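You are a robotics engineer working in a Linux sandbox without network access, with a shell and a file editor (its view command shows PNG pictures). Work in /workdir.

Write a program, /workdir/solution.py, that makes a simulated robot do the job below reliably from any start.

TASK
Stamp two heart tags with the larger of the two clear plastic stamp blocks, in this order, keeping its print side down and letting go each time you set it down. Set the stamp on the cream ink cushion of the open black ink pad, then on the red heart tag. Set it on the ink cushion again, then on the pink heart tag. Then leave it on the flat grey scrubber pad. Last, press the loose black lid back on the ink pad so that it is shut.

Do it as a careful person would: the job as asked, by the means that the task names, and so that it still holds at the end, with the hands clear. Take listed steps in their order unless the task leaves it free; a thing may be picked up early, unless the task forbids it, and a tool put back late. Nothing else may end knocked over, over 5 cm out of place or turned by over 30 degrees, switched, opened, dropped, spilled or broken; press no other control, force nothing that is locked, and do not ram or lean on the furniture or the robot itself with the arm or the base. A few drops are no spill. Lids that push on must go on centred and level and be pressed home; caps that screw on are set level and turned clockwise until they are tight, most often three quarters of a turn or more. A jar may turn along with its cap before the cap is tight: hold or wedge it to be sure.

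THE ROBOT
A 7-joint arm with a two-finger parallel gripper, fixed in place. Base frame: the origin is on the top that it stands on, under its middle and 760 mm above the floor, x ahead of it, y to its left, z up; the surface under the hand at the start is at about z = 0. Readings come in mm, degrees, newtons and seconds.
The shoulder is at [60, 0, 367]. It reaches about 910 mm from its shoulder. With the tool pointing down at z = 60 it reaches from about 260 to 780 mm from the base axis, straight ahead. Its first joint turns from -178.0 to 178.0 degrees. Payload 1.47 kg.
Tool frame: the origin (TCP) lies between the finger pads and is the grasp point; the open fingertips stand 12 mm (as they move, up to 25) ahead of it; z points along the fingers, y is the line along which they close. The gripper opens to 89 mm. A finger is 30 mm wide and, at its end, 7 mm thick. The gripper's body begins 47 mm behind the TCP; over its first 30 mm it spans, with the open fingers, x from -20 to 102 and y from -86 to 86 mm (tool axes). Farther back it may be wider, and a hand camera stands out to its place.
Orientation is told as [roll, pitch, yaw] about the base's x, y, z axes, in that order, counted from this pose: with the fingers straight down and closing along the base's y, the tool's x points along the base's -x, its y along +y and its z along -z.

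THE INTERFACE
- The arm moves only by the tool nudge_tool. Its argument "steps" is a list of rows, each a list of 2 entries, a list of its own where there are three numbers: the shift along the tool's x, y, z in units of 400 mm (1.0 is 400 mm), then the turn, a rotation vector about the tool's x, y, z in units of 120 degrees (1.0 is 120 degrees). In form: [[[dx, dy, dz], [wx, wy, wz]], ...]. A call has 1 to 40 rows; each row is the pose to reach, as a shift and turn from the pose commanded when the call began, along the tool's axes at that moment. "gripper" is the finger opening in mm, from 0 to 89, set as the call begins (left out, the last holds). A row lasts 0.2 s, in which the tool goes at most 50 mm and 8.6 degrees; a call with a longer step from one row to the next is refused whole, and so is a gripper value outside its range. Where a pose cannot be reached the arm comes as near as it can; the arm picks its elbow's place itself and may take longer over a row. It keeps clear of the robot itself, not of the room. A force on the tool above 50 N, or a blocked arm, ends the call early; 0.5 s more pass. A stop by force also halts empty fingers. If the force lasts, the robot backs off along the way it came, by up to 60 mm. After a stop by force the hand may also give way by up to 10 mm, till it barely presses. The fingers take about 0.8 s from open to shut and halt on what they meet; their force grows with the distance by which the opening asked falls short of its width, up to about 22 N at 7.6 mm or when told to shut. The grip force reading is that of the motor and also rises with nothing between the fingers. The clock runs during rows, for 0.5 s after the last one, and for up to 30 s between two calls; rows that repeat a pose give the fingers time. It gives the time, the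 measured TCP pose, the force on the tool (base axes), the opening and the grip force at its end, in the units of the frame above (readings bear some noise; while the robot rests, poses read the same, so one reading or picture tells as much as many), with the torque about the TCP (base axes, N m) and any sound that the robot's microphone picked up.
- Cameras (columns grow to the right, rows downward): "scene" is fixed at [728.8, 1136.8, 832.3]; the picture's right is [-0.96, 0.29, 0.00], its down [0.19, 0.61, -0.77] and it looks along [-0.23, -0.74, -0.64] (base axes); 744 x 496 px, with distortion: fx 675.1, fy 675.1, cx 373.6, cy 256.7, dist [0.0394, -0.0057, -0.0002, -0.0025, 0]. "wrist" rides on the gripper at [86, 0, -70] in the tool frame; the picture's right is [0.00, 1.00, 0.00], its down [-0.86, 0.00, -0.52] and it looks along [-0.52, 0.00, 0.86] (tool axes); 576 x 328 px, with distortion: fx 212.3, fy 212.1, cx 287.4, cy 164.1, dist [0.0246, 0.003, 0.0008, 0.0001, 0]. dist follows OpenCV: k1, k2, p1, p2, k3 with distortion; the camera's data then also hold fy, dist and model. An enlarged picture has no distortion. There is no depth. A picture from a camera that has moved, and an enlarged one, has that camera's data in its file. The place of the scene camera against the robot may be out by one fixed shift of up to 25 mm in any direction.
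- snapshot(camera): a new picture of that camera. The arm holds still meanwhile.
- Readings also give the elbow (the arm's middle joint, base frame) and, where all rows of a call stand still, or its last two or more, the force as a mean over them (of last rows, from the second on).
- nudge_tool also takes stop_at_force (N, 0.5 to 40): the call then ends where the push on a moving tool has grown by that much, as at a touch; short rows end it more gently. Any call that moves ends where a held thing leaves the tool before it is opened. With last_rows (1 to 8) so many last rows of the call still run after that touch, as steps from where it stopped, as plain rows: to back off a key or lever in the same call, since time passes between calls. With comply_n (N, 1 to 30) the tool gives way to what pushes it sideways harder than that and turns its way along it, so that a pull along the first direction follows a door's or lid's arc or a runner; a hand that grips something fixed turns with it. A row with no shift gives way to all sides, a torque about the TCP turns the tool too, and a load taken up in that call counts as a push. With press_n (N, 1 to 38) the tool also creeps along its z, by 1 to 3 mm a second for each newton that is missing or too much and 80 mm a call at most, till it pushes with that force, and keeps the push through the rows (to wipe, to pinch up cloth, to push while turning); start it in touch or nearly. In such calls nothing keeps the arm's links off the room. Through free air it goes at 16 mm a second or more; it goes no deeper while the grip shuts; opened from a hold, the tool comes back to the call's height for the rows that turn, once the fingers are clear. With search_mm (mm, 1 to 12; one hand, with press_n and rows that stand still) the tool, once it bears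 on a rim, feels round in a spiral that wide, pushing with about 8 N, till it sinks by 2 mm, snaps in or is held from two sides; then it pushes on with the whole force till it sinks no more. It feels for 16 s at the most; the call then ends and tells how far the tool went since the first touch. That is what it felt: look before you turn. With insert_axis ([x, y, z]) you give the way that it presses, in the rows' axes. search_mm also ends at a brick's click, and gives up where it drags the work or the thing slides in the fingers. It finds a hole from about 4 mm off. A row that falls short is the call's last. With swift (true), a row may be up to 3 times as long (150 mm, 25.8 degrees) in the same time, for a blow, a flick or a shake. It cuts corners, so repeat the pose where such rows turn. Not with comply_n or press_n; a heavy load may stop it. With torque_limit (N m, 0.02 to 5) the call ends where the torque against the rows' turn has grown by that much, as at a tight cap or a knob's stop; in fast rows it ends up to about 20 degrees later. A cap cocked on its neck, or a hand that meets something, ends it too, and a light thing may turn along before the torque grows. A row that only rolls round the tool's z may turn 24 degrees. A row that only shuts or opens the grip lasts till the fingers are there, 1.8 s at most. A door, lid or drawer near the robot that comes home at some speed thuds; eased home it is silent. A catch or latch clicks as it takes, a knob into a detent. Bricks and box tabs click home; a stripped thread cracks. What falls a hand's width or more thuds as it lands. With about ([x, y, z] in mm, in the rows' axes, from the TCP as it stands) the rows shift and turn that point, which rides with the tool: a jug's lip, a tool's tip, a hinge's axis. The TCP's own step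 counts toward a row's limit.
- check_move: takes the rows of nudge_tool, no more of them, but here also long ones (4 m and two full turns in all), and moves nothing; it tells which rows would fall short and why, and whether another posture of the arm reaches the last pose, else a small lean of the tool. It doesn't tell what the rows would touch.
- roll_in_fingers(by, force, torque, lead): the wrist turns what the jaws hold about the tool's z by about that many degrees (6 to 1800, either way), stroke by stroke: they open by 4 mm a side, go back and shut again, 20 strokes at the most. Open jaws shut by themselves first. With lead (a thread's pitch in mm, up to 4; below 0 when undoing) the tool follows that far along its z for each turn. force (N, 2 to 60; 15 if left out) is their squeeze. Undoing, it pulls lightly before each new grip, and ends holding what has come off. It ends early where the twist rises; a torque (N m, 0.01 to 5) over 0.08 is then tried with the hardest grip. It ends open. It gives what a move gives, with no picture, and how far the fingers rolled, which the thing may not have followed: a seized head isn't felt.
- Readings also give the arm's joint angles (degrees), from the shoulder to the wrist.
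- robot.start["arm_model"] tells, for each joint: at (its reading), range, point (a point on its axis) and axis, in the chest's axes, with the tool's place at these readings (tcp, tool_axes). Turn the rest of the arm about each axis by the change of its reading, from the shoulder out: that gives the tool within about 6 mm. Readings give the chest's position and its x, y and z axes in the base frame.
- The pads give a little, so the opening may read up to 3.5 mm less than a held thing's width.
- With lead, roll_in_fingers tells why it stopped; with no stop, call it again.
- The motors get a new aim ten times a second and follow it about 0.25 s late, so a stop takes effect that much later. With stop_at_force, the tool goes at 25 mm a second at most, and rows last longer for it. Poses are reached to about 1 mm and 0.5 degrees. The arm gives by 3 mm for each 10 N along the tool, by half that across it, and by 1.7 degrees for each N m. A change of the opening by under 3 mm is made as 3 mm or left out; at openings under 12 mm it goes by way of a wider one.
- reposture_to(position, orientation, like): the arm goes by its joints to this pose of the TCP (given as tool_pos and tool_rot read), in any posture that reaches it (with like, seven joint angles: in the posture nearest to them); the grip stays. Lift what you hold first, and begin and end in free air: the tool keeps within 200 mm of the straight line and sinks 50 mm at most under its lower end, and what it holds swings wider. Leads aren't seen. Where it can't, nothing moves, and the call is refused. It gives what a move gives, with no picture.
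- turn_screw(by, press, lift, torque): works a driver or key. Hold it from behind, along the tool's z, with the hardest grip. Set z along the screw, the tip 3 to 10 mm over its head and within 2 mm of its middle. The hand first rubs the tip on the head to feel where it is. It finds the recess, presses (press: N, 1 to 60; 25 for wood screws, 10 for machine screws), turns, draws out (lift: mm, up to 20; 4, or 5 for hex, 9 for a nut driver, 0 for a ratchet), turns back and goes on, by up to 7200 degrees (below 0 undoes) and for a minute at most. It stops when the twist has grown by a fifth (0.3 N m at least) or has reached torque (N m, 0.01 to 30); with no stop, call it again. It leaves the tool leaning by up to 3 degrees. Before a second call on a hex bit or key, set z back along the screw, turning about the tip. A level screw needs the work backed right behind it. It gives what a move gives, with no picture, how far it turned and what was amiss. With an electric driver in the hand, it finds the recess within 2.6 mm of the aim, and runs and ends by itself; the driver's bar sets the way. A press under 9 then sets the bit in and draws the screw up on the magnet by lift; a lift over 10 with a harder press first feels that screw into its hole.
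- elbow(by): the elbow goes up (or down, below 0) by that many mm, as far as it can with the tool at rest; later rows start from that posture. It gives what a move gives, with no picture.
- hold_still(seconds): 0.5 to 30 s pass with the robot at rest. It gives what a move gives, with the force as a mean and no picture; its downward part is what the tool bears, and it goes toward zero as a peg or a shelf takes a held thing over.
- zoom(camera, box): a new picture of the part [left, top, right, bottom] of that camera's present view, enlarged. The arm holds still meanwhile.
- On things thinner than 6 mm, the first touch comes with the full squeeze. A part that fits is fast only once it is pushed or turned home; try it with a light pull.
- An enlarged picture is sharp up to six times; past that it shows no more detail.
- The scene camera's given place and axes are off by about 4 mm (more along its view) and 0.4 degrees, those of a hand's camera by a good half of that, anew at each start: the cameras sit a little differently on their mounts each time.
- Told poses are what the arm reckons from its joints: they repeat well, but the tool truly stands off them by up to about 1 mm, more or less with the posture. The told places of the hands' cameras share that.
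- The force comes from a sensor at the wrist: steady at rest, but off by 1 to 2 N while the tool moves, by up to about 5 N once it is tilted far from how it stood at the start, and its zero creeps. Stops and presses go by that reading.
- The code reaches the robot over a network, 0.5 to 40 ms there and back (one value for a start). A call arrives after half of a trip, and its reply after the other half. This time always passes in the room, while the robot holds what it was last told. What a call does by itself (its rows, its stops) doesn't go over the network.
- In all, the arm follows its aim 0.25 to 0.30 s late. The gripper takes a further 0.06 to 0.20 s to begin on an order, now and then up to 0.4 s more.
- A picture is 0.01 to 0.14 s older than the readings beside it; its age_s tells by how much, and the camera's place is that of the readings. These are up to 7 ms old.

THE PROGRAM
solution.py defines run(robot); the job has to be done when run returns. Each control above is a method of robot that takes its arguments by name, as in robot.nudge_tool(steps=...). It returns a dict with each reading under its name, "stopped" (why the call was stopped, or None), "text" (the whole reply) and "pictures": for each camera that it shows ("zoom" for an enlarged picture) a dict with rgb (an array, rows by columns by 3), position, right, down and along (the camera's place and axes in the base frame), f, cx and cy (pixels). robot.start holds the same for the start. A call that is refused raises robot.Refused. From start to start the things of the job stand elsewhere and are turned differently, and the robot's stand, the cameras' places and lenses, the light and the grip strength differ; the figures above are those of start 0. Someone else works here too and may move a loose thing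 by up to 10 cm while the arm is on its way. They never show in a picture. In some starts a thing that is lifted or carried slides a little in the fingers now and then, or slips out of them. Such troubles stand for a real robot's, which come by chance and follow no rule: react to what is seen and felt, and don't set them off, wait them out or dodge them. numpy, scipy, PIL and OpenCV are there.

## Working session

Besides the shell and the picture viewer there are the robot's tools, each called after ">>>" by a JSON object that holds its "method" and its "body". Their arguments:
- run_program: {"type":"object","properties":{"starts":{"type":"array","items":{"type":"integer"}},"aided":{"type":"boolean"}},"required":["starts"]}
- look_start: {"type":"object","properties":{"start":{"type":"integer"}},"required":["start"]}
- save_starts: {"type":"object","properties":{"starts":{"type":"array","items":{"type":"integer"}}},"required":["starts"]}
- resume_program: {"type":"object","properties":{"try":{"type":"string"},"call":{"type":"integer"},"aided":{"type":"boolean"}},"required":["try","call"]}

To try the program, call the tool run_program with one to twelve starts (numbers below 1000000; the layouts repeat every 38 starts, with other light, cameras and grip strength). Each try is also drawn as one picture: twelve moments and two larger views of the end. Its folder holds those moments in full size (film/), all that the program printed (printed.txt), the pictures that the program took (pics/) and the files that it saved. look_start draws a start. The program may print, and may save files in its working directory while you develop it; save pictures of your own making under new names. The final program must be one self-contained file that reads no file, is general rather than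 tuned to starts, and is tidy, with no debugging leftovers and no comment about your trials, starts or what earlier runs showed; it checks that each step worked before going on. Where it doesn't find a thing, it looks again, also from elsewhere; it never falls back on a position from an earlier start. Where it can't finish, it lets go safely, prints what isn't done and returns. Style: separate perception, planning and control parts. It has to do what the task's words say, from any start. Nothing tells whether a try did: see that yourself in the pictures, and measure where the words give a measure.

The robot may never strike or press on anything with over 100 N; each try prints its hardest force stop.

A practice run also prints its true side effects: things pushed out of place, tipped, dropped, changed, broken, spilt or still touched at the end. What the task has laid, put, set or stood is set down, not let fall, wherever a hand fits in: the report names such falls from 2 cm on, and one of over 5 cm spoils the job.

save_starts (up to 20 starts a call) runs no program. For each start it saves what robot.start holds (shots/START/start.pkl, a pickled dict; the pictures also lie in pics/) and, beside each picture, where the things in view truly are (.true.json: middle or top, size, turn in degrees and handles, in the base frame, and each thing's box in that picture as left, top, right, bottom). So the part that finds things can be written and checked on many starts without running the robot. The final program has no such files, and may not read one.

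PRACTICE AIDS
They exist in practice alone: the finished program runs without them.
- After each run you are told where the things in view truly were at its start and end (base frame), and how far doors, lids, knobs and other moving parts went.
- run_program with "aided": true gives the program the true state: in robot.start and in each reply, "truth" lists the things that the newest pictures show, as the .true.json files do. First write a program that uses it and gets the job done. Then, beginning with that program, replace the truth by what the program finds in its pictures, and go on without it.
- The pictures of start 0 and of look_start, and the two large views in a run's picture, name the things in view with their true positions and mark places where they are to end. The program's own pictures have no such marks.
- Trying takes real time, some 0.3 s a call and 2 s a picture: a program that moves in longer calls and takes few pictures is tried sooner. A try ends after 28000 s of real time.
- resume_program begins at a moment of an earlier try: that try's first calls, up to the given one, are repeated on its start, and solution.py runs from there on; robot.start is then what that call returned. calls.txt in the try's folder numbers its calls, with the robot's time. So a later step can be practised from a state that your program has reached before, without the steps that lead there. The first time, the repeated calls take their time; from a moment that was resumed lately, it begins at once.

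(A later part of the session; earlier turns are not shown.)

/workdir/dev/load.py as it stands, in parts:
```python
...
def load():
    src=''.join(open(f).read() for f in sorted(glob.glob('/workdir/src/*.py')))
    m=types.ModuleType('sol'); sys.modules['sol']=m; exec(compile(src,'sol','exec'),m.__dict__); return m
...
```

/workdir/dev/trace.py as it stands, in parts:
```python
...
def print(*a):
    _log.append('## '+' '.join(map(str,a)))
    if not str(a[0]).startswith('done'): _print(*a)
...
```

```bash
    def __init__(s,r): s.r=r; s.start=r.start; s.Refused=r.Refused; s.n=0
    def __getattr__(s,n):
        def g(**k):
            r=getattr(s.r,n)(**k); s.n+=1
            if n in('zoom','snapshot'): _log.append('%d %s'%(s.n,n))
            else: _log.append('%d %s t%.1f rows%d %s -> %s %s F%s g%.1f/%.0f J%s %s %s %s'%(s.n,n[:5],r['time_s'],len(k.get('steps',[])),{a:b for a,b in k.items() if a in('gripper','stop_at_force')},r['tool_pos'],r['tool_rot'],r['wrist_force'],r['grip_width'],r['grasp_force'],[int(j) for j in r['joint angles']],r['stopped'] or '',r.get('heard',''),'SHORT '+r['text'][:300] if 'short' in r['text'] else ''))
            return r
        return g
_run=run; _print=print
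def print(*a):
    _log.append('## '+' '.join(map(str,a)))
    if not str(a[0]).startswith('done'): _print(*a)
def run(robot):
    try: _run(_Robot(robot))
    finally: open('trace.txt','w').write('\n'.join(_log)+'\n')
EOF
cat > build.sh <<'EOF'
#!/bin/bash
cd /workdir; cat src/*.py > solution.py; [ "$1" = dev ] && cat dev/trace.py >> solution.py; python3 -m py_compile solution.py && wc -l solution.py; rm -rf __pycache__
EOF
chmod +x build.sh; ./build.sh dev
cd dev && cat > t14.py <<'EOF'
from load import *
name,d,T,g=list(runs())[0]
ims=[]
for name,d,T,g in runs():
    V=[mkview(x,g) for x in d if x['tag']=='survey']; K=things(T)
    cl=S.map_clutter(V,K.values()); t0=time.time()
    im=np.zeros(cl[0].shape+(3,),np.uint8); H=S.Terrain(*cl,list(K.values())).heights; im[cl[1]]=200; im[H>10]=(0,200,255); im[H>40]=(0,0,255)
    im=cv2.resize(im,None,fx=2,fy=2,interpolation=cv2.INTER_NEAREST); out=name
    for kind,tg in [(S.STAMP,t) for t in (S.CUSHION,S.RED_TAG,S.CUSHION,S.PINK_TAG,S.SCRUBBER)]+[(S.LID,S.CUSHION)]:
        ter=S.Terrain(*cl,[t for k,t in K.items() if k is not kind and not(kind is S.LID and k is S.CUSHION)])
        gp=S.plan_grasp(K[kind],K[tg],ter); h=S.Hold.of(K[kind],gp)
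        ter2=S.Terrain(*cl,[t for k,t in K.items() if k not in (kind,tg)])
        c,yaw=S.plan_placing(h,K[tg],ter2,S.swivel(gp)); vp=S.viewing_pose(h,K[tg],yaw)
        path=S.carry_path(h,gp,vp,S.Terrain(*cl,[t for k,t in K.items() if k is not kind]))
        pp=h.pose_for(K[tg].xy,K[tg].top,yaw)
        out+=' | %d>%d l%d c%.0f/%.0f z%.0f r%.0f'%(S.swivel(gp),S.swivel(pp),gp[4],ter.clearance(S.hand_points(gp,kind.grip.width+18)),ter2.clearance(S.hand_points(pp,78)),max(h.thing(p).foot for p in path),min(S.spare_reach(p) for p in list(path)+[pp]))
        cv2.polylines(im,[(S.map_cells(np.vstack([path,pp]))*2+1).astype(np.int32)],False,(255,0,0) if kind is S.STAMP else (0,120,0),1)
        K[kind]=h.thing(pp)
    print(out,'%.1f'%(time.time()-t0)); ims.append(im[::-1])
sheet(ims,'a.png',4)
EOF
python3 t14.py
```

```text
1208 solution.py
007_start1 | 8>8 l0 c57/100 z30 r132 | 8>8 l0 c100/33 z30 r134 | 8>8 l0 c33/100 z30 r132 | 8>8 l0 c100/35 z30 r134 | 8>8 l0 c35/100 z30 r273 | 11>7 l-15 c18/100 z30 r69 1.1
007_start11 | 19>15 l0 c44/100 z30 r238 | 15>15 l0 c100/37 z30 r133 | 15>15 l0 c37/100 z30 r138 | 15>-45 l0 c100/26 z30 r222 | -45>-15 l0 c26/100 z30 r225 | 9>-14 l0 c45/97 z30 r238 1.3
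007_start12 | 14>14 l0 c48/100 z30 r217 | 14>14 l0 c100/41 z30 r98 | 14>14 l0 c41/100 z30 r102 | 14>-30 l0 c100/25 z30 r175 | -30>-15 l0 c25/100 z30 r107 | 7>-29 l0 c75/98 z30 r216 1.1
007_start16 | -11>-11 l0 c48/100 z30 r224 | -11>-11 l0 c100/36 z30 r133 | -11>-11 l0 c36/100 z30 r138 | -11>-11 l0 c100/52 z30 r222 | -11>-11 l-5 c49/31 z126 r207 | 9>24 l0 c19/100 z30 r224 1.9
007_start17 | 9>0 l15 c79/84 z30 r24 | 0>0 l15 c84/41 z30 r26 | 0>0 l15 c41/84 z30 r24 | 0>0 l15 c84/49 z30 r26 | 0>0 l0 c43/100 z30 r78 | 7>16 l12 c72/77 z30 r11 1.0
007_start21 | 21>15 l0 c54/100 z30 r179 | 15>15 l0 c100/40 z30 r98 | 15>15 l0 c40/100 z30 r102 | 15>15 l0 c100/27 z30 r174 | 15>15 l0 c27/100 z30 r46 | 7>44 l0 c75/100 z30 r226 1.0
007_start24 | 60>15 l0 c33/100 z30 r181 | 15>15 l0 c100/43 z30 r98 | 15>15 l0 c43/100 z30 r102 | 15>15 l0 c100/32 z30 r174 | 15>15 l0 c32/100 z30 r54 | 7>-28 l0 c75/100 z30 r181 1.1
007_start27 | -8>0 l8 c26/100 z30 r24 | 0>0 l8 c100/43 z30 r26 | 0>0 l8 c43/100 z30 r24 | 0>0 l8 c100/47 z30 r26 | 0>0 l0 c43/100 z30 r179 | 7>-17 l8 c72/100 z30 r22 1.1
007_start3 | 23>15 l8 c40/100 z30 r38 | 15>15 l8 c100/45 z30 r40 | 15>15 l8 c45/100 z30 r38 | 15>15 l8 c100/36 z30 r40 | 15>15 l0 c33/100 z30 r179 | 7>0 l8 c75/100 z30 r39 1.2
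007_start30 | -14>0 l12 c45/100 z30 r26 | 0>0 l12 c100/34 z30 r29 | 0>0 l12 c34/100 z30 r26 | 0>0 l12 c100/49 z30 r29 | 0>0 l0 c43/100 z30 r179 | 7>-55 l16 c71/100 z30 r13 1.0
007_start5 | 8>0 l8 c60/86 z30 r29 | 0>0 l8 c86/37 z30 r32 | 0>0 l8 c37/86 z30 r29 | 0>0 l8 c86/45 z30 r32 | 0>0 l0 c41/100 z30 r227 | 9>-51 l8 c41/100 z30 r17 1.0
007_start8 | 16>0 l12 c52/88 z30 r22 | 0>0 l12 c88/40 z30 r25 | 0>0 l12 c40/88 z30 r22 | 0>0 l12 c88/49 z30 r25 | 0>0 l0 c43/100 z30 r136 | 7>50 l16 c71/82 z30 r13 1.0
```

View /workdir/dev/a.png

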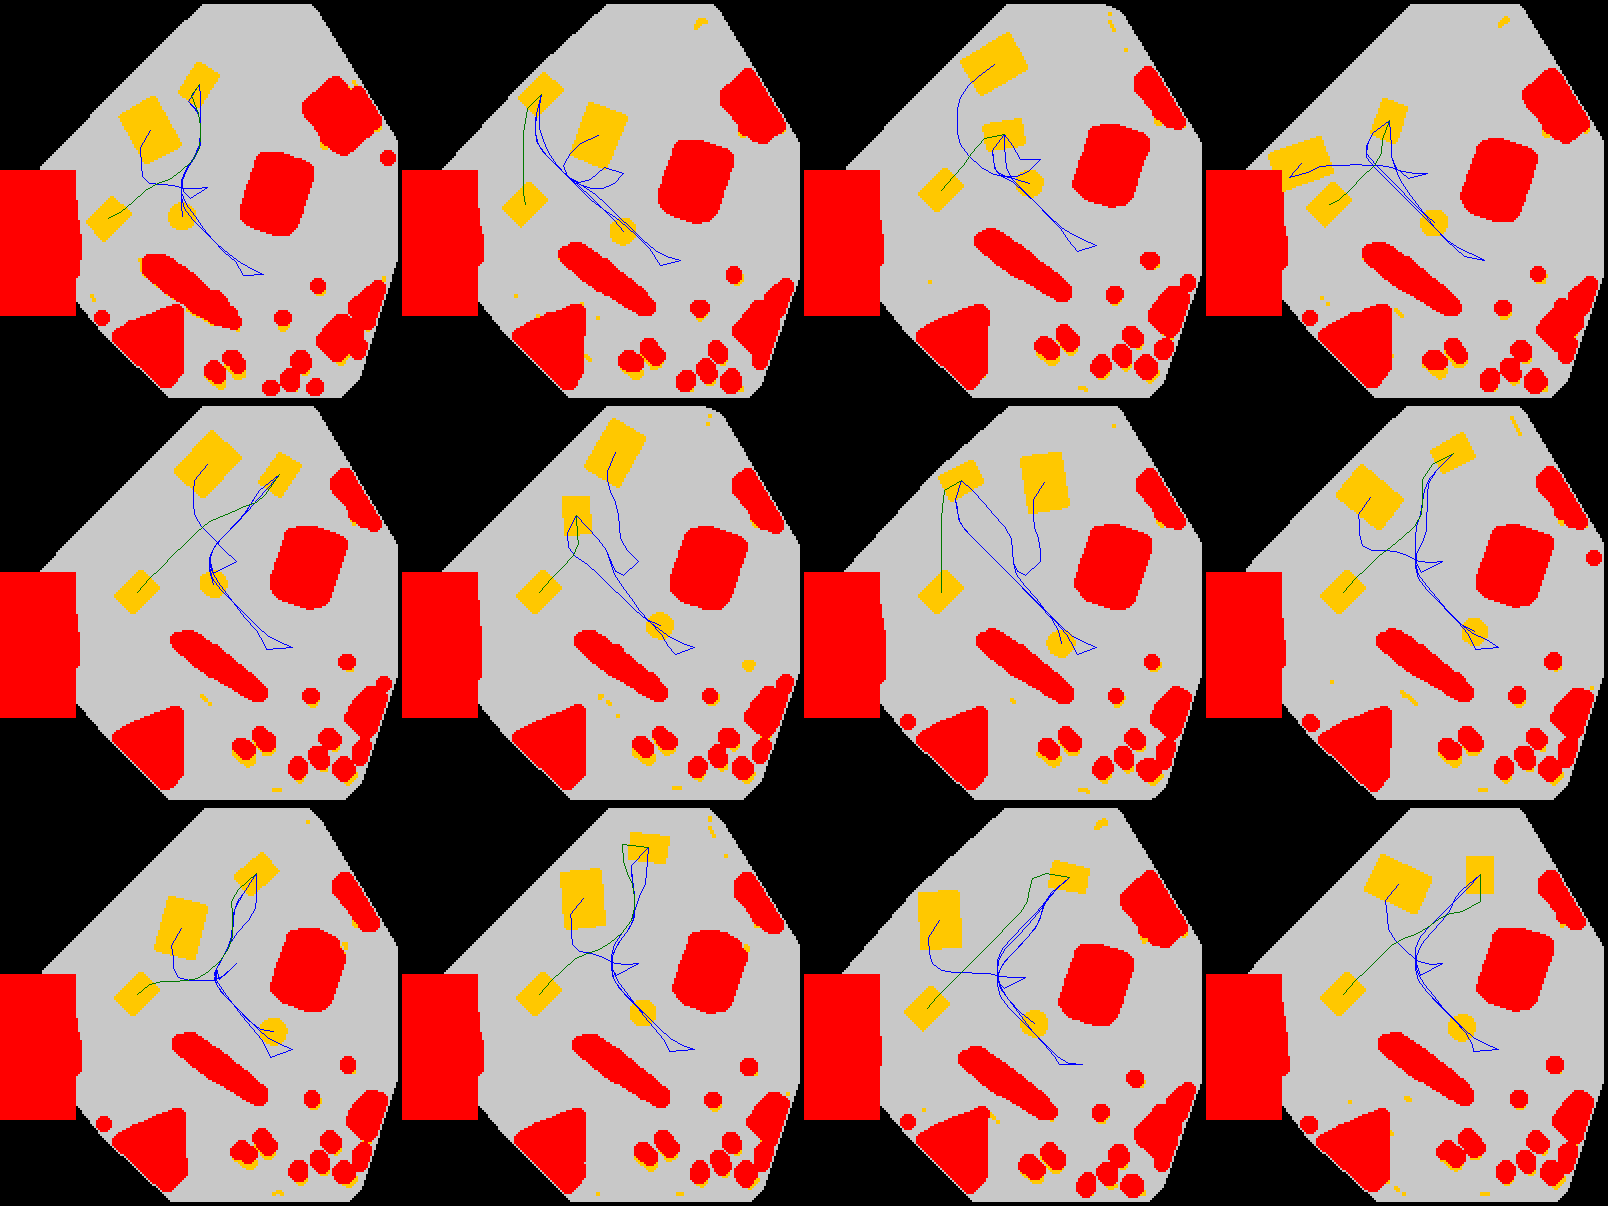

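```bash
cd /workdir && python3 - <<'EOF'
import json,glob,numpy as np
for s in range(38):
    T={}
    for f in glob.glob(f'shots/{s}/pics/*.true.json'):
        j=json.load(open(f)); j=j if isinstance(j,list) else j.get('things',j)
        for t in j: T[t['name']]=t
    r=lambda n:(T[n]['centre'][:2],int(np.hypot(T[n]['centre'][0]-60,T[n]['centre'][1]))) if n in T else None
    a=r('stamp scrubber'); b=r('watermark ink pad'); c=r('ink pad lid')
    if (a and (a[1]<400 or a[1]>680)) or (b and b[1]<420) or (c and c[1]<230): print(s,a,b,c)
EOF
```

```text
1 ([323.0, 326.0], 418) ([445.0, 442.0], 586) ([219.0, 106.0], 191)
6 ([238.0, 299.0], 347) ([559.0, 445.0], 668) ([290.0, 177.0], 290)
7 ([250.0, 347.0], 395) ([433.0, 428.0], 567) None
16 ([185.0, 243.0], 273) ([407.0, 350.0], 492) None
20 ([293.0, 304.0], 383) ([515.0, 460.0], 647) ([255.0, 141.0], 240)
26 ([275.0, 319.0], 384) ([595.0, 470.0], 712) ([290.0, 177.0], 290)
29 ([252.0, 349.0], 398) ([503.0, 511.0], 676) ([290.0, 177.0], 290)
31 ([252.0, 308.0], 362) ([371.0, 492.0], 582) ([290.0, 177.0], 290)
```

>>> {"method": "run_program", "body": {"starts": [0]}}

```text
start 0: the program ran to its end; ended at 211 s after 179 calls; force stops 0; side effects: none; picture: runs/008_start0/film.png
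truly, at the start (base frame, mm): large clear stamp middle [564.0, 109.0, 10.0], turned -78.0 degrees; watermark ink pad middle [529.0, 502.0, 7.0], turned -69.0 degrees; heart tag middle [678.0, 38.0, 3.0], turned -114.0 degrees; heart tag middle [538.0, 254.0, 3.0], turned -135.0 degrees; stamp scrubber middle [469.0, 372.0, 7.0], turned 144.0 degrees; ink pad lid middle [290.0, 177.0, 6.0], turned -135.0 degrees; heat tool switch middle [496.0, 32.0, 32.0], turned to -0.0 degrees (shut 0.0, open -22.0)
truly, at the end (base frame, mm): large clear stamp middle [462.0, 369.0, 21.0], turned -40.0 degrees; watermark ink pad middle [533.0, 507.0, 7.0], turned -70.0 degrees; heart tag middle [678.0, 38.0, 3.0], turned -114.0 degrees; heart tag middle [538.0, 254.0, 3.0], turned -135.0 degrees; stamp scrubber middle [469.0, 372.0, 7.0], turned 144.0 degrees; ink pad lid middle [533.0, 507.0, 12.0], turned -69.0 degrees; anti-static powder brush middle [750.0, 562.0, 15.0], turned -135.0 degrees; brush cap middle [773.0, 513.0, 11.0], turned -136.0 degrees; left powder box latch middle [735.0, 326.0, 51.0], turned to -0.0 degrees (shut 0.0, open 100.0); powder box lid middle [706.0, 238.0, 55.0], turned -108.0 degrees; embossing powder box middle [706.0, 238.0, 29.0], turned -108.0 degrees; teaspoon middle [806.0, 382.0, 7.0], turned -43.0 degrees; powder tray middle [873.0, 428.0, 10.0], turned -49.0 degrees; right powder box latch middle [676.0, 150.0, 51.0], turned to -0.0 degrees (shut 0.0, open 100.0)
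truly, parts that move: heat tool switch turns from 0 (shut) to -22 (open) degrees: -0 at the start, -0 to -0 on the way, -0 at the end; wire stand turns from 0 (shut) to 62 (open) degrees: -0 at the start, -0 to -0 on the way, -0 at the end; right powder box latch turns from 0 (shut) to 100 (open) degrees: -0 at the start, -0 to -0 on the way, -0 at the end; tweezer arm turns from 0 (shut) to 4 (open) degrees: -0 at the start, -0 to -0 on the way, -0 at the end; left powder box latch turns from 0 (shut) to 100 (open) degrees: -0 at the start, -0 to -0 on the way, -0 at the end
  attempt 1: the move was stopped: stopped in row 14: the held thing left the tool; the commanded pose is now the measured one
  attempt 1: the move was stopped: stopped in row 17: the held thing left the tool; the commanded pose is now the measured one
```

View /workdir/runs/008_start0/film.png

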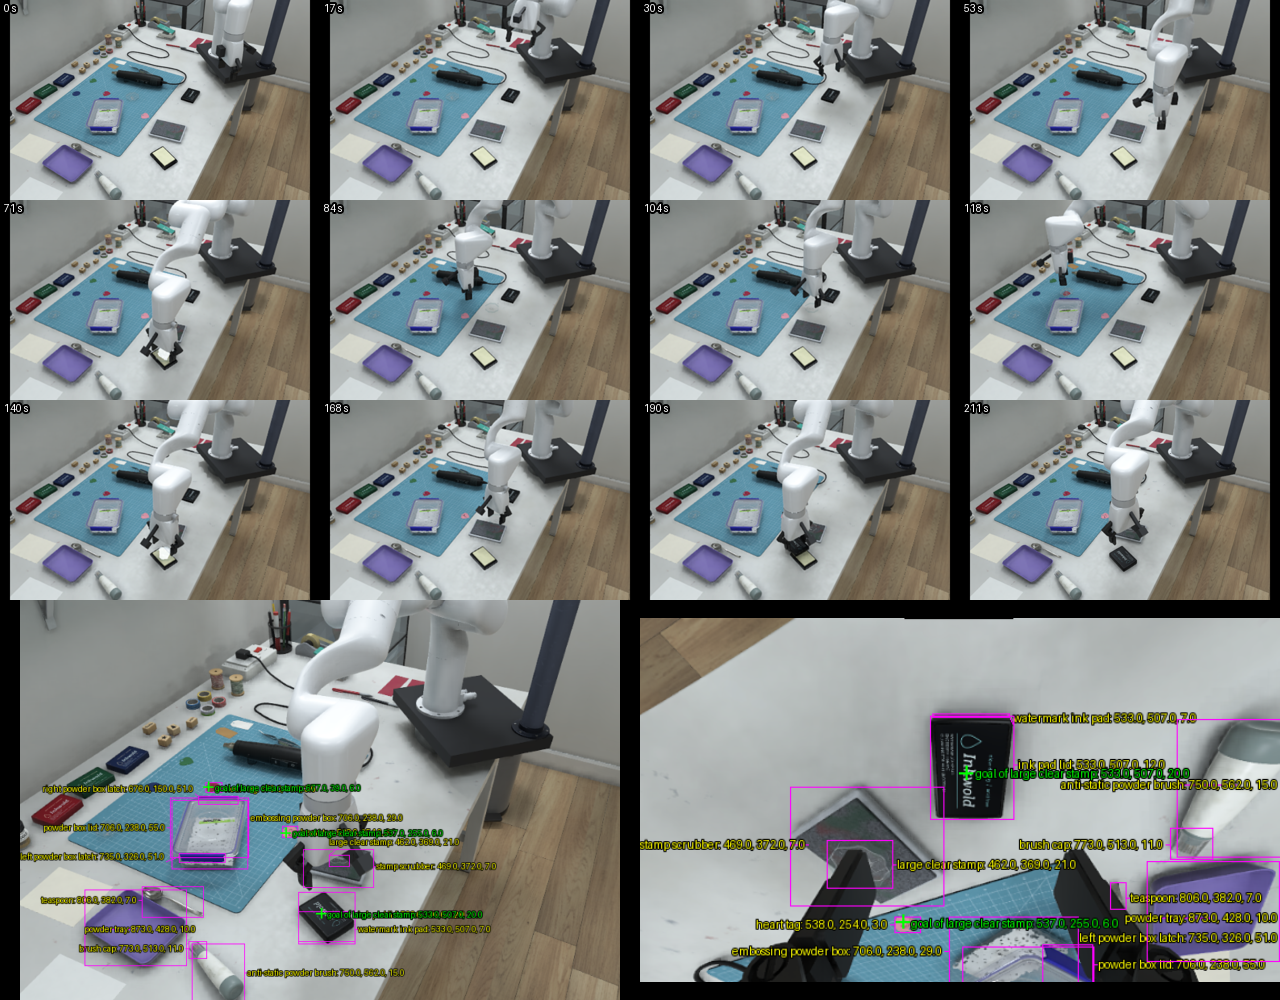

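```bash
cd /workdir/runs/008_start0 && ls && sed -e 's/large clear //g; s/ heart tag//g; s/ink pad //g; s/ink //g' trace.txt | grep -v -E '^[0-9]+ (zoom|snapshot)$' | cut -c1-200 | head -130
```

```text
calls.txt
film
film.png
pics
printed.txt
solution.py
trace.txt
1 repos t3.0 rows0 {} -> [529.8, 40.9, 320.1] [0.0, 24.9, -175.0] F[-0.4, -0.1, -0.6] g88.8/0 J[5, -13, 0, 142, 0, 26, 0]   
3 nudge t4.2 rows3 {} -> [530.0, 41.2, 320.4] [0.1, 24.9, -174.9] F[-0.4, -0.1, -0.2] g88.8/0 J[5, -13, 0, 141, 0, 26, 0]   
    measure  stamp [578.0, 46.2] 50.00 3.00 -> stamp[566.0 1.2 f3.0 y24.8 s0.38]
    measure  stamp [578.0, 46.2] 50.00 14.00 -> stamp[556.4 44.4 f14.0 y21.4 s0.44]
    measure  stamp [578.0, -23.8] 50.00 3.00 -> stamp[566.0 1.4 f3.0 y24.8 s0.38]
    measure  stamp [578.0, -23.8] 50.00 14.00 -> stamp[566.6 2.0 f14.0 y22.5 s0.39]
    measure  stamp [508.0, 46.2] 50.00 3.00 -> stamp[556.0 44.4 f3.0 y20.2 s0.36]
    measure  stamp [508.0, 46.2] 50.00 14.00 -> stamp[556.0 44.4 f14.0 y21.4 s0.43]
    measure  stamp [648.0, 46.2] 50.00 3.00 -> stamp[679.2 79.8 f3.0 y20.2 s0.37]
    measure  stamp [648.0, 46.2] 50.00 14.00 -> stamp[625.8 61.8 f14.0 y21.4 s0.43]
    measure  stamp [578.0, 116.2] 50.00 3.00 -> stamp[561.2 105.4 f3.0 y11.6 s0.81]
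    measure  stamp [578.0, 116.2] 50.00 14.00 -> stamp[561.8 104.2 f14.0 y11.6 s0.72]
    fit_outline  lid[290.3 168.3 f0.0 y41.5 s0.69] -> (lid[264.2 180.2 f-25.2 y44.9 s1.00],0.00)
    measure  lid [290.0, 169.2] 20.00 0.00 -> lid[290.3 168.3 f0.0 y41.5 s0.00]
    fit_outline  lid[419.6 36.0 f0.0 y144.5 s0.65] -> (lid[446.7 39.1 f52.7 y142.0 s0.39],0.00)
    measure  lid [425.0, 37.2] 20.00 0.00 -> lid[419.6 36.0 f0.0 y144.5 s0.00]
    fit_outline  lid[561.5 -61.2 f0.0 y140.0 s0.61] -> (lid[563.6 -37.1 f47.8 y148.6 s0.50],0.00)
    measure  lid [563.0, -58.8] 20.00 0.00 -> lid[561.5 -61.2 f0.0 y140.0 s0.00]
    measure  scrubber pad [479.0, 358.2] 20.00 0.00 -> scrubber pad[466.4 365.7 f0.0 y144.5 s0.99]
    measure  red [677.0, 31.2] 20.00 3.00 -> red[674.0 34.2 f3.0 y248.0 s0.92]
    measure  p[533.0, 247.2] 20.00 3.00 -> pink[532.7 250.2 f3.0 y229.0 s0.93]
16 nudge t10.6 rows10 {} -> [596.3, 250.5, 320.8] [-0.1, 25.0, -155.3] F[-0.3, -0.2, -0.1] g88.8/0 J[15, 8, 9, 117, -3, 29, 2]   
    measure  lid [418.0, 30.8] 20.00 0.00 -> lid[414.1 17.0 f0.0 y137.0 s0.56]
    measure  lid [319.0, 198.8] 20.00 0.00 -> lid[303.1 183.5 f0.0 y46.0 s0.60]
    measure  lid [475.0, 18.8] 20.00 0.00 -> lid[453.1 17.6 f0.0 y153.0 s0.50]
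    fit_outline  cushion[526.9 496.4 f0.0 y110.0 s0.91] -> (cushion[524.9 501.0 f-5.9 y110.6 s1.00],0.00)
    measure  cushion [529.0, 495.8] 20.00 0.00 -> cushion[524.9 501.0 f-5.9 y110.6 s0.91]
22 nudge t14.5 rows11 {} -> [388.1, 390.8, 319.2] [0.1, 25.4, -129.8] F[-0.3, -0.1, -0.4] g88.8/0 J[28, -6, 21, 135, 5, 25, -4]   
    fit_outline  lid[291.2 172.0 f0.0 y45.5 s0.69] -> (lid[289.5 168.7 f-1.1 y45.2 s1.00],0.00)
    measure  lid [292.4, 175.6] 20.00 0.00 -> lid[289.5 168.7 f-1.1 y45.2 s0.69]
25 nudge t17.3 rows9 {} -> [294.7, 234.6, 321.0] [0.0, 24.6, -134.8] F[-0.4, -0.2, -0.2] g88.8/0 J[33, -47, 12, 164, 16, 38, -11]   
27 nudge t21.1 rows16 {} -> [266.8, 178.9, 135.2] [0.0, 0.2, 156.4] F[0.1, -0.1, 0.0] g88.8/0 J[7, -15, 39, 168, 22, 25, 49]   
    fit_outline  lid[286.5 176.2 f0.0 y45.5 s0.83] -> (lid[285.6 176.8 f0.8 y45.2 s1.00],0.00)
    measure  lid [289.5, 168.7] 20.00 0.00 -> lid[285.6 176.8 f0.8 y45.2 s0.83]
29 nudge t24.7 rows14 {} -> [265.7, 161.4, 134.8] [0.0, 0.3, -142.3] F[0.0, 0.1, -0.1] g88.8/0 J[18, -15, 24, 170, 16, 24, -10]   
    fit_outline  lid[289.2 173.8 f0.8 y45.5 s0.84] -> (lid[288.8 173.5 f0.9 y45.3 s1.00],0.00)
    measure  lid [285.6, 176.8] 20.00 0.75 -> lid[288.8 173.5 f0.9 y45.3 s0.84]
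31 nudge t28.3 rows14 {} -> [292.7, 149.3, 134.9] [-0.1, -0.1, -82.7] F[0.0, 0.1, 0.0] g88.8/0 J[23, -11, 11, 167, 5, 23, -68]   
    fit_outline  lid[292.7 175.0 f0.9 y45.5 s0.84] -> (lid[293.3 174.5 f0.8 y45.2 s1.00],0.00)
    measure  lid [288.8, 173.5] 20.00 0.85 -> lid[293.3 174.5 f0.8 y45.2 s0.84]
    camera_shift (arr,arr,arr) (lid[285.6 176.8 f0.8 y45.2 s0.83],lid[288.8 173.5 f0.9 y45.3 s0.84],lid[293.3 174.5 f0.8 y45.2 s0.84]) 0.00 -> ([3.7, -2.7, 0.8],0.06)
## done: find the things
33 nudge t30.1 rows5 {'gripper': 78.0} -> [292.6, 149.2, 134.9] [-0.2, -0.1, -82.7] F[-0.1, 0.1, -0.1] g78.1/0 J[23, -11, 11, 167, 5, 23, -68]   
    plan_grasp stamp[561.2 105.4 f3.0 y11.6 s0.81] cushion[524.9 501.0 f0.0 y110.6 s0.91]  -> [561.2, 105.4, 26.3, 34.1, 0.0]
34 nudge t34.4 rows18 {} -> [561.7, 104.9, 96.7] [-0.2, 0.1, -145.7] F[0.1, 0.2, -0.2] g78.1/0 J[11, 29, 0, 118, 0, 31, -23]   
    measure  stamp [561.2, 105.4] 20.00 3.00 -> stamp[564.2 109.0 f3.0 y11.6 s0.73]
36 nudge t35.8 rows4 {} -> [563.5, 108.7, 60.8] [0.0, 0.0, -145.9] F[0.0, -0.1, 0.0] g78.1/0 J[12, 35, 0, 117, 0, 27, -22]   
37 nudge t37.0 rows3 {} -> [564.5, 109.1, 46.4] [0.0, 0.0, -145.9] F[0.0, 0.2, 0.1] g78.1/0 J[12, 37, 0, 116, 0, 26, -22]   
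38 nudge t38.7 rows4 {'stop_at_force': 6.0} -> [564.4, 109.5, 27.0] [0.0, 0.0, -145.9] F[-0.1, 0.4, 0.3] g78.1/0 J[12, 40, 0, 115, 0, 23, -21]   
39 nudge t40.6 rows5 {'gripper': 50.0} -> [564.4, 109.6, 27.1] [0.1, 0.0, -145.9] F[-0.2, 0.2, 0.3] g60.0/20 J[12, 40, 0, 115, 0, 23, -21]   
40 nudge t43.9 rows21 {} -> [356.9, 432.0, 52.7] [-0.1, -0.2, -106.6] F[-0.1, 0.5, -0.1] g49.9/0 J[45, 38, 9, 114, -11, 28, -9] stopped in row 14: the held thing left the tool; the commanded pose is n
##   attempt 1: the move was stopped: stopped in row 14: the held thing left the tool; the commanded pose is now the measured one
41 nudge t45.5 rows5 {'gripper': 89.0} -> [356.9, 431.8, 52.6] [-0.1, -0.1, -106.6] F[-0.1, 0.0, 0.0] g88.8/0 J[45, 38, 9, 114, -11, 28, -9]   
42 nudge t46.9 rows4 {} -> [356.6, 432.1, 135.5] [-0.1, -0.1, -106.6] F[-0.3, 0.2, 0.0] g88.8/0 J[43, 27, 12, 115, -9, 38, -11]   
43 nudge t48.4 rows5 {'gripper': 78.0} -> [356.4, 432.2, 135.4] [-0.1, -0.1, -106.6] F[0.0, 0.3, 0.0] g78.1/0 J[43, 27, 12, 115, -9, 38, -11]   
    plan_grasp stamp[356.7 431.4 f3.0 y50.9 s0.00] cushion[524.9 501.0 f0.0 y110.6 s0.91]  -> [356.7, 431.4, 26.3, -16.6, 0.0]
44 nudge t52.8 rows18 {} -> [357.9, 431.2, 95.7] [0.2, 0.0, 163.5] F[0.3, 0.2, 0.1] g78.1/0 J[58, 31, -3, 115, 3, 33, 69]   
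    measure  stamp [356.7, 431.4] 20.00 3.00 -> stamp[341.7 439.2 f3.0 y3.4 s0.06]
    measure  stamp [356.7, 431.4] 50.00 3.00 -> stamp[390.9 424.8 f3.0 y21.4 s0.16]
    measure  stamp [356.7, 431.4] 50.00 14.00 -> stamp[380.7 408.0 f14.0 y23.6 s0.15]
    measure  stamp [356.7, 361.4] 50.00 3.00 -> stamp[334.5 338.0 f3.0 y2.2 s0.76]
    measure  stamp [356.7, 361.4] 50.00 14.00 -> stamp[343.5 345.8 f14.0 y1.1 s0.47]
    plan_grasp stamp[334.5 338.0 f3.0 y2.2 s0.76] cushion[524.9 501.0 f0.0 y110.6 s0.91]  -> [334.5, 338.0, 26.3, 24.7, 0.0]
49 nudge t56.7 rows13 {} -> [333.9, 338.0, 96.9] [0.0, 0.3, -155.5] F[0.1, 0.2, 0.0] g78.1/0 J[48, 19, 2, 136, -2, 23, 28]   
    measure  stamp [334.5, 338.0] 20.00 3.00 -> stamp[333.9 338.6 f3.0 y2.2 s0.76]
51 nudge t58.1 rows4 {} -> [333.8, 338.4, 61.0] [0.4, -0.1, -155.0] F[-0.2, 0.0, -0.3] g78.1/0 J[48, 26, 1, 135, -3, 19, 28]   
52 nudge t59.2 rows3 {} -> [333.8, 338.4, 46.0] [-0.4, -0.1, -155.5] F[0.1, 0.0, 0.0] g78.1/0 J[48, 28, 2, 134, -2, 16, 28]   
53 nudge t60.9 rows3 {'stop_at_force': 6.0} -> [333.7, 338.6, 26.3] [0.0, 0.3, -155.5] F[-0.2, 0.1, 0.0] g78.1/0 J[49, 32, 1, 133, -3, 13, 29]   
54 nudge t62.9 rows5 {'gripper': 50.0} -> [333.7, 338.6, 26.4] [-0.1, 0.3, -155.5] F[0.0, 0.2, 0.4] g60.0/20 J[49, 32, 1, 133, -3, 13, 29]   
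55 nudge t65.5 rows10 {} -> [482.2, 474.4, 52.0] [0.2, 0.0, -147.7] F[-0.1, 0.3, -0.4] g60.0/20 J[46, 54, 2, 82, -3, 43, 17]   
    held  stamp[482.3 474.5 f28.6 y9.8 s0.00] -> (stamp[482.9 475.1 f28.6 y9.8 s0.42],0.00)
    fit_outline  cushion[529.7 504.0 f0.0 y110.0 s0.86] -> (cushion[529.8 503.7 f0.6 y110.7 s1.00],0.00)
    measure  cushion [524.9, 501.0] 20.00 0.00 -> cushion[529.8 503.7 f0.6 y110.7 s0.86]
58 nudge t67.2 rows5 {} -> [528.8, 503.7, 52.5] [-0.1, 0.2, -147.7] F[-0.1, 0.1, -0.4] g60.0/20 J[45, 66, 2, 60, -2, 53, 15]   
59 nudge t69.2 rows13 {'stop_at_force': 3.0} -> [529.5, 504.0, 40.7] [-0.1, 0.2, -147.7] F[-0.1, 0.6, 0.6] g60.0/20 J[45, 67, 2, 59, -2, 53, 15] stopped in row 7: the force on the tool changed by as m
60 nudge t70.7 rows5 {'gripper': 78.0} -> [529.2, 503.4, 40.6] [-0.1, 0.2, -147.6] F[-0.4, 0.6, -0.3] g78.1/0 J[45, 67, 2, 59, -2, 52, 15]   
61 nudge t72.2 rows5 {} -> [528.8, 503.9, 110.5] [0.2, -0.1, -147.7] F[-0.2, 0.2, -0.1] g78.1/0 J[45, 59, 2, 61, -2, 59, 16]   
    measure  stamp [530.3, 504.7] 20.00 14.55 -> stamp[528.5 503.5 f14.6 y9.8 s0.79]
    fit_outline  cushion[530.7 503.7 f0.6 y110.0 s0.80] -> (cushion[529.4 503.1 f0.3 y110.6 s1.00],0.00)
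    measure  cushion [529.8, 503.7] 20.00 0.55 -> cushion[529.4 503.1 f0.3 y110.6 s0.80]
## done: set the stamp on the cushion
    plan_grasp stamp[528.5 503.5 f14.6 y9.8 s0.79] red[674.0 34.2 f3.0 y248.0 s0.92]  -> [528.5, 503.5, 37.9, 32.3, 0.0]
64 nudge t73.7 rows3 {} -> [528.4, 503.6, 107.8] [0.1, 0.0, -148.0] F[-0.1, 0.2, 0.0] g78.1/0 J[45, 59, 2, 62, -2, 58, 16]   
    measure  stamp [528.5, 503.5] 20.00 14.55 -> stamp[528.5 503.5 f14.6 y9.8 s0.78]
66 nudge t75.1 rows4 {} -> [528.6, 503.6, 73.1] [0.0, 0.2, -147.5] F[-0.1, 0.2, 0.1] g78.1/0 J[45, 63, 2, 61, -2, 55, 15]   
67 nudge t76.3 rows3 {} -> [528.0, 503.8, 57.6] [0.0, 0.0, -147.8] F[0.0, 0.4, 0.1] g78.1/0 J[45, 65, 2, 60, -2, 54, 16]   
68 nudge t78.0 rows3 {'stop_at_force': 6.0} -> [528.7, 503.2, 38.4] [0.0, 0.1, -147.8] F[-0.2, 0.3, 0.0] g78.1/0 J[45, 67, 2, 59, -3, 53, 16]   
69 nudge t79.9 rows5 {'gripper': 50.0} -> [528.7, 503.2, 38.5] [0.0, 0.1, -147.9] F[0.0, 0.6, 0.4] g60.0/20 J[45, 67, 2, 59, -3, 53, 16]   
70 nudge t84.0 rows23 {} -> [501.8, 150.0, 54.0] [0.0, 0.0, -177.3] F[0.2, 0.3, 0.3] g49.9/0 J[22, 30, -3, 128, 4, 21, 12] stopped in row 17: the held thing left the tool; the commanded pose is now th
##   attempt 1: the move was stopped: stopped in row 17: the held thing left the tool; the commanded pose is now the measured one
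71 nudge t86.1 rows5 {'gripper': 89.0} -> [501.8, 150.1, 54.0] [0.0, 0.0, -177.3] F[0.2, 0.3, 0.0] g88.8/0 J[22, 30, -3, 128, 4, 21, 12]   
72 nudge t87.4 rows4 {} -> [501.5, 149.6, 135.2] [0.0, 0.0, -177.3] F[-0.2, 0.4, 0.2] g88.8/0 J[23, 18, -4, 129, 2, 32, 14]   
73 nudge t89.3 rows5 {'gripper': 78.0} -> [501.8, 149.6, 135.3] [0.0, 0.0, -177.3] F[0.0, 0.4, 0.0] g78.1/0 J[23, 18, -4, 129, 2, 32, 14]   
    plan_grasp stamp[501.7 150.0 f3.0 y-19.8 s0.00] red[674.0 34.2 f3.0 y248.0 s0.92]  -> [501.7, 150.0, 26.3, 2.7, 0.0]
74 nudge t90.6 rows3 {} -> [501.5, 150.6, 96.0] [0.0, 0.0, -177.3] F[0.0, 0.5, 0.0] g78.1/0 J[22, 24, -3, 129, 3, 26, 13]   
    measure  stamp [501.7, 150.0] 20.00 3.00 -> stamp[510.1 138.6 f3.0 y23.6 s0.29]
    measure  stamp [501.7, 150.0] 50.00 3.00 -> stamp[543.7 172.8 f3.0 y23.6 s0.32]
    measure  stamp [501.7, 150.0] 50.00 14.00 -> stamp[529.3 156.6 f14.0 y22.5 s0.29]
    measure  stamp [501.7, 80.0] 50.00 3.00 -> stamp[544.3 105.2 f3.0 y22.5 s0.31]
    measure  stamp [501.7, 80.0] 50.00 14.00 -> stamp[496.9 123.8 f14.0 y22.5 s0.26]
    measure  stamp [431.7, 150.0] 50.00 3.00 -> stamp[474.9 174.0 f3.0 y22.5 s0.26]
    measure  stamp [431.7, 150.0] 50.00 14.00 -> stamp[430.5 121.2 f14.0 y22.5 s0.27]
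    measure  stamp [571.7, 150.0] 50.00 3.00 -> stamp[569.3 165.6 f3.0 y23.6 s0.35]
    measure  stamp [571.7, 150.0] 50.00 14.00 -> stamp[529.1 156.6 f14.0 y22.5 s0.28]
    measure  stamp [501.7, 220.0] 50.00 3.00 -> stamp[526.3 190.6 f3.0 y22.5 s0.30]
    measure  stamp [501.7, 220.0] 50.00 14.00 -> stamp[546.1 222.4 f14.0 y22.5 s0.28]
    measure  stamp [431.7, 80.0] 50.00 3.00 -> stamp[417.3 116.0 f3.0 y23.6 s0.23]
    measure  stamp [431.7, 80.0] 50.00 14.00 -> stamp[430.5 121.4 f14.0 y20.2 s0.27]
    measure  stamp [571.7, 80.0] 50.00 3.00 -> stamp[570.5 114.2 f3.0 y23.6 s0.33]
    measure  stamp [571.7, 80.0] 50.00 14.00 -> stamp[571.1 115.4 f14.0 y23.6 s0.28]
    measure  stamp [571.7, 220.0] 50.00 3.00 -> stamp[560.9 190.6 f3.0 y23.6 s0.34]
    measure  stamp [571.7, 220.0] 50.00 14.00 -> stamp[562.1 238.6 f14.0 y23.6 s0.30]
    measure  stamp [501.7, 10.0] 50.00 3.00 -> stamp[507.7 50.8 f3.0 y22.5 s0.20]
    measure  stamp [501.7, 10.0] 50.00 14.00 -> stamp[477.7 -32.0 f14.0 y30.0 s0.23]
    measure  stamp [361.7, 150.0] 50.00 3.00 -> stamp[320.3 180.6 f3.0 y4.5 s0.22]
    measure  stamp [361.7, 150.0] 50.00 14.00 -> stamp[332.9 185.4 f14.0 y-2.2 s0.26]
    measure  stamp [501.7, 290.0] 50.00 3.00 -> stamp[490.9 334.4 f3.0 y11.6 s0.27]
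    measure  stamp [501.7, 290.0] 50.00 14.00 -> stamp[498.7 324.8 f14.0 y5.2 s0.28]
88 nudge t97.1 rows16 {} -> [524.1, 205.7, 139.7] [0.1, 0.0, -111.4] F[0.0, 0.2, 0.1] g78.1/0 J[15, 23, 8, 119, -5, 36, -40]   
    measure  stamp [501.7, 150.0] 20.00 3.00 -> stamp[507.1 162.6 f3.0 y24.8 s0.24]
    measure  stamp [501.7, 150.0] 50.00 3.00 -> stamp[541.3 180.0 f3.0 y23.6 s0.27]
    measure  stamp [501.7, 150.0] 50.00 14.00 -> stamp[457.3 130.8 f14.0 y23.6 s0.28]
    measure  stamp [501.7, 80.0] 50.00 3.00 -> stamp[466.3 103.4 f3.0 y22.5 s0.23]
    measure  stamp [501.7, 80.0] 50.00 14.00 -> stamp[474.1 114.2 f14.0 y22.5 s0.25]
    measure  stamp [431.7, 150.0] 50.00 3.00 -> stamp[457.5 112.2 f3.0 y22.5 s0.26]
    measure  stamp [431.7, 150.0] 50.00 14.00 -> stamp[457.5 130.8 f14.0 y21.4 s0.27]
    measure  stamp [571.7, 150.0] 50.00 3.00 -> stamp[601.7 188.4 f3.0 y22.5 s0.30]
    measure  stamp [571.7, 150.0] 50.00 14.00 -> stamp[566.9 192.0 f14.0 y22.5 s0.30]
    measure  stamp [501.7, 220.0] 50.00 3.00 -> stamp[532.9 206.2 f3.0 y20.2 s0.31]
    measure  stamp [501.7, 220.0] 50.00 14.00 -> stamp[538.9 252.4 f14.0 y23.6 s0.32]
```

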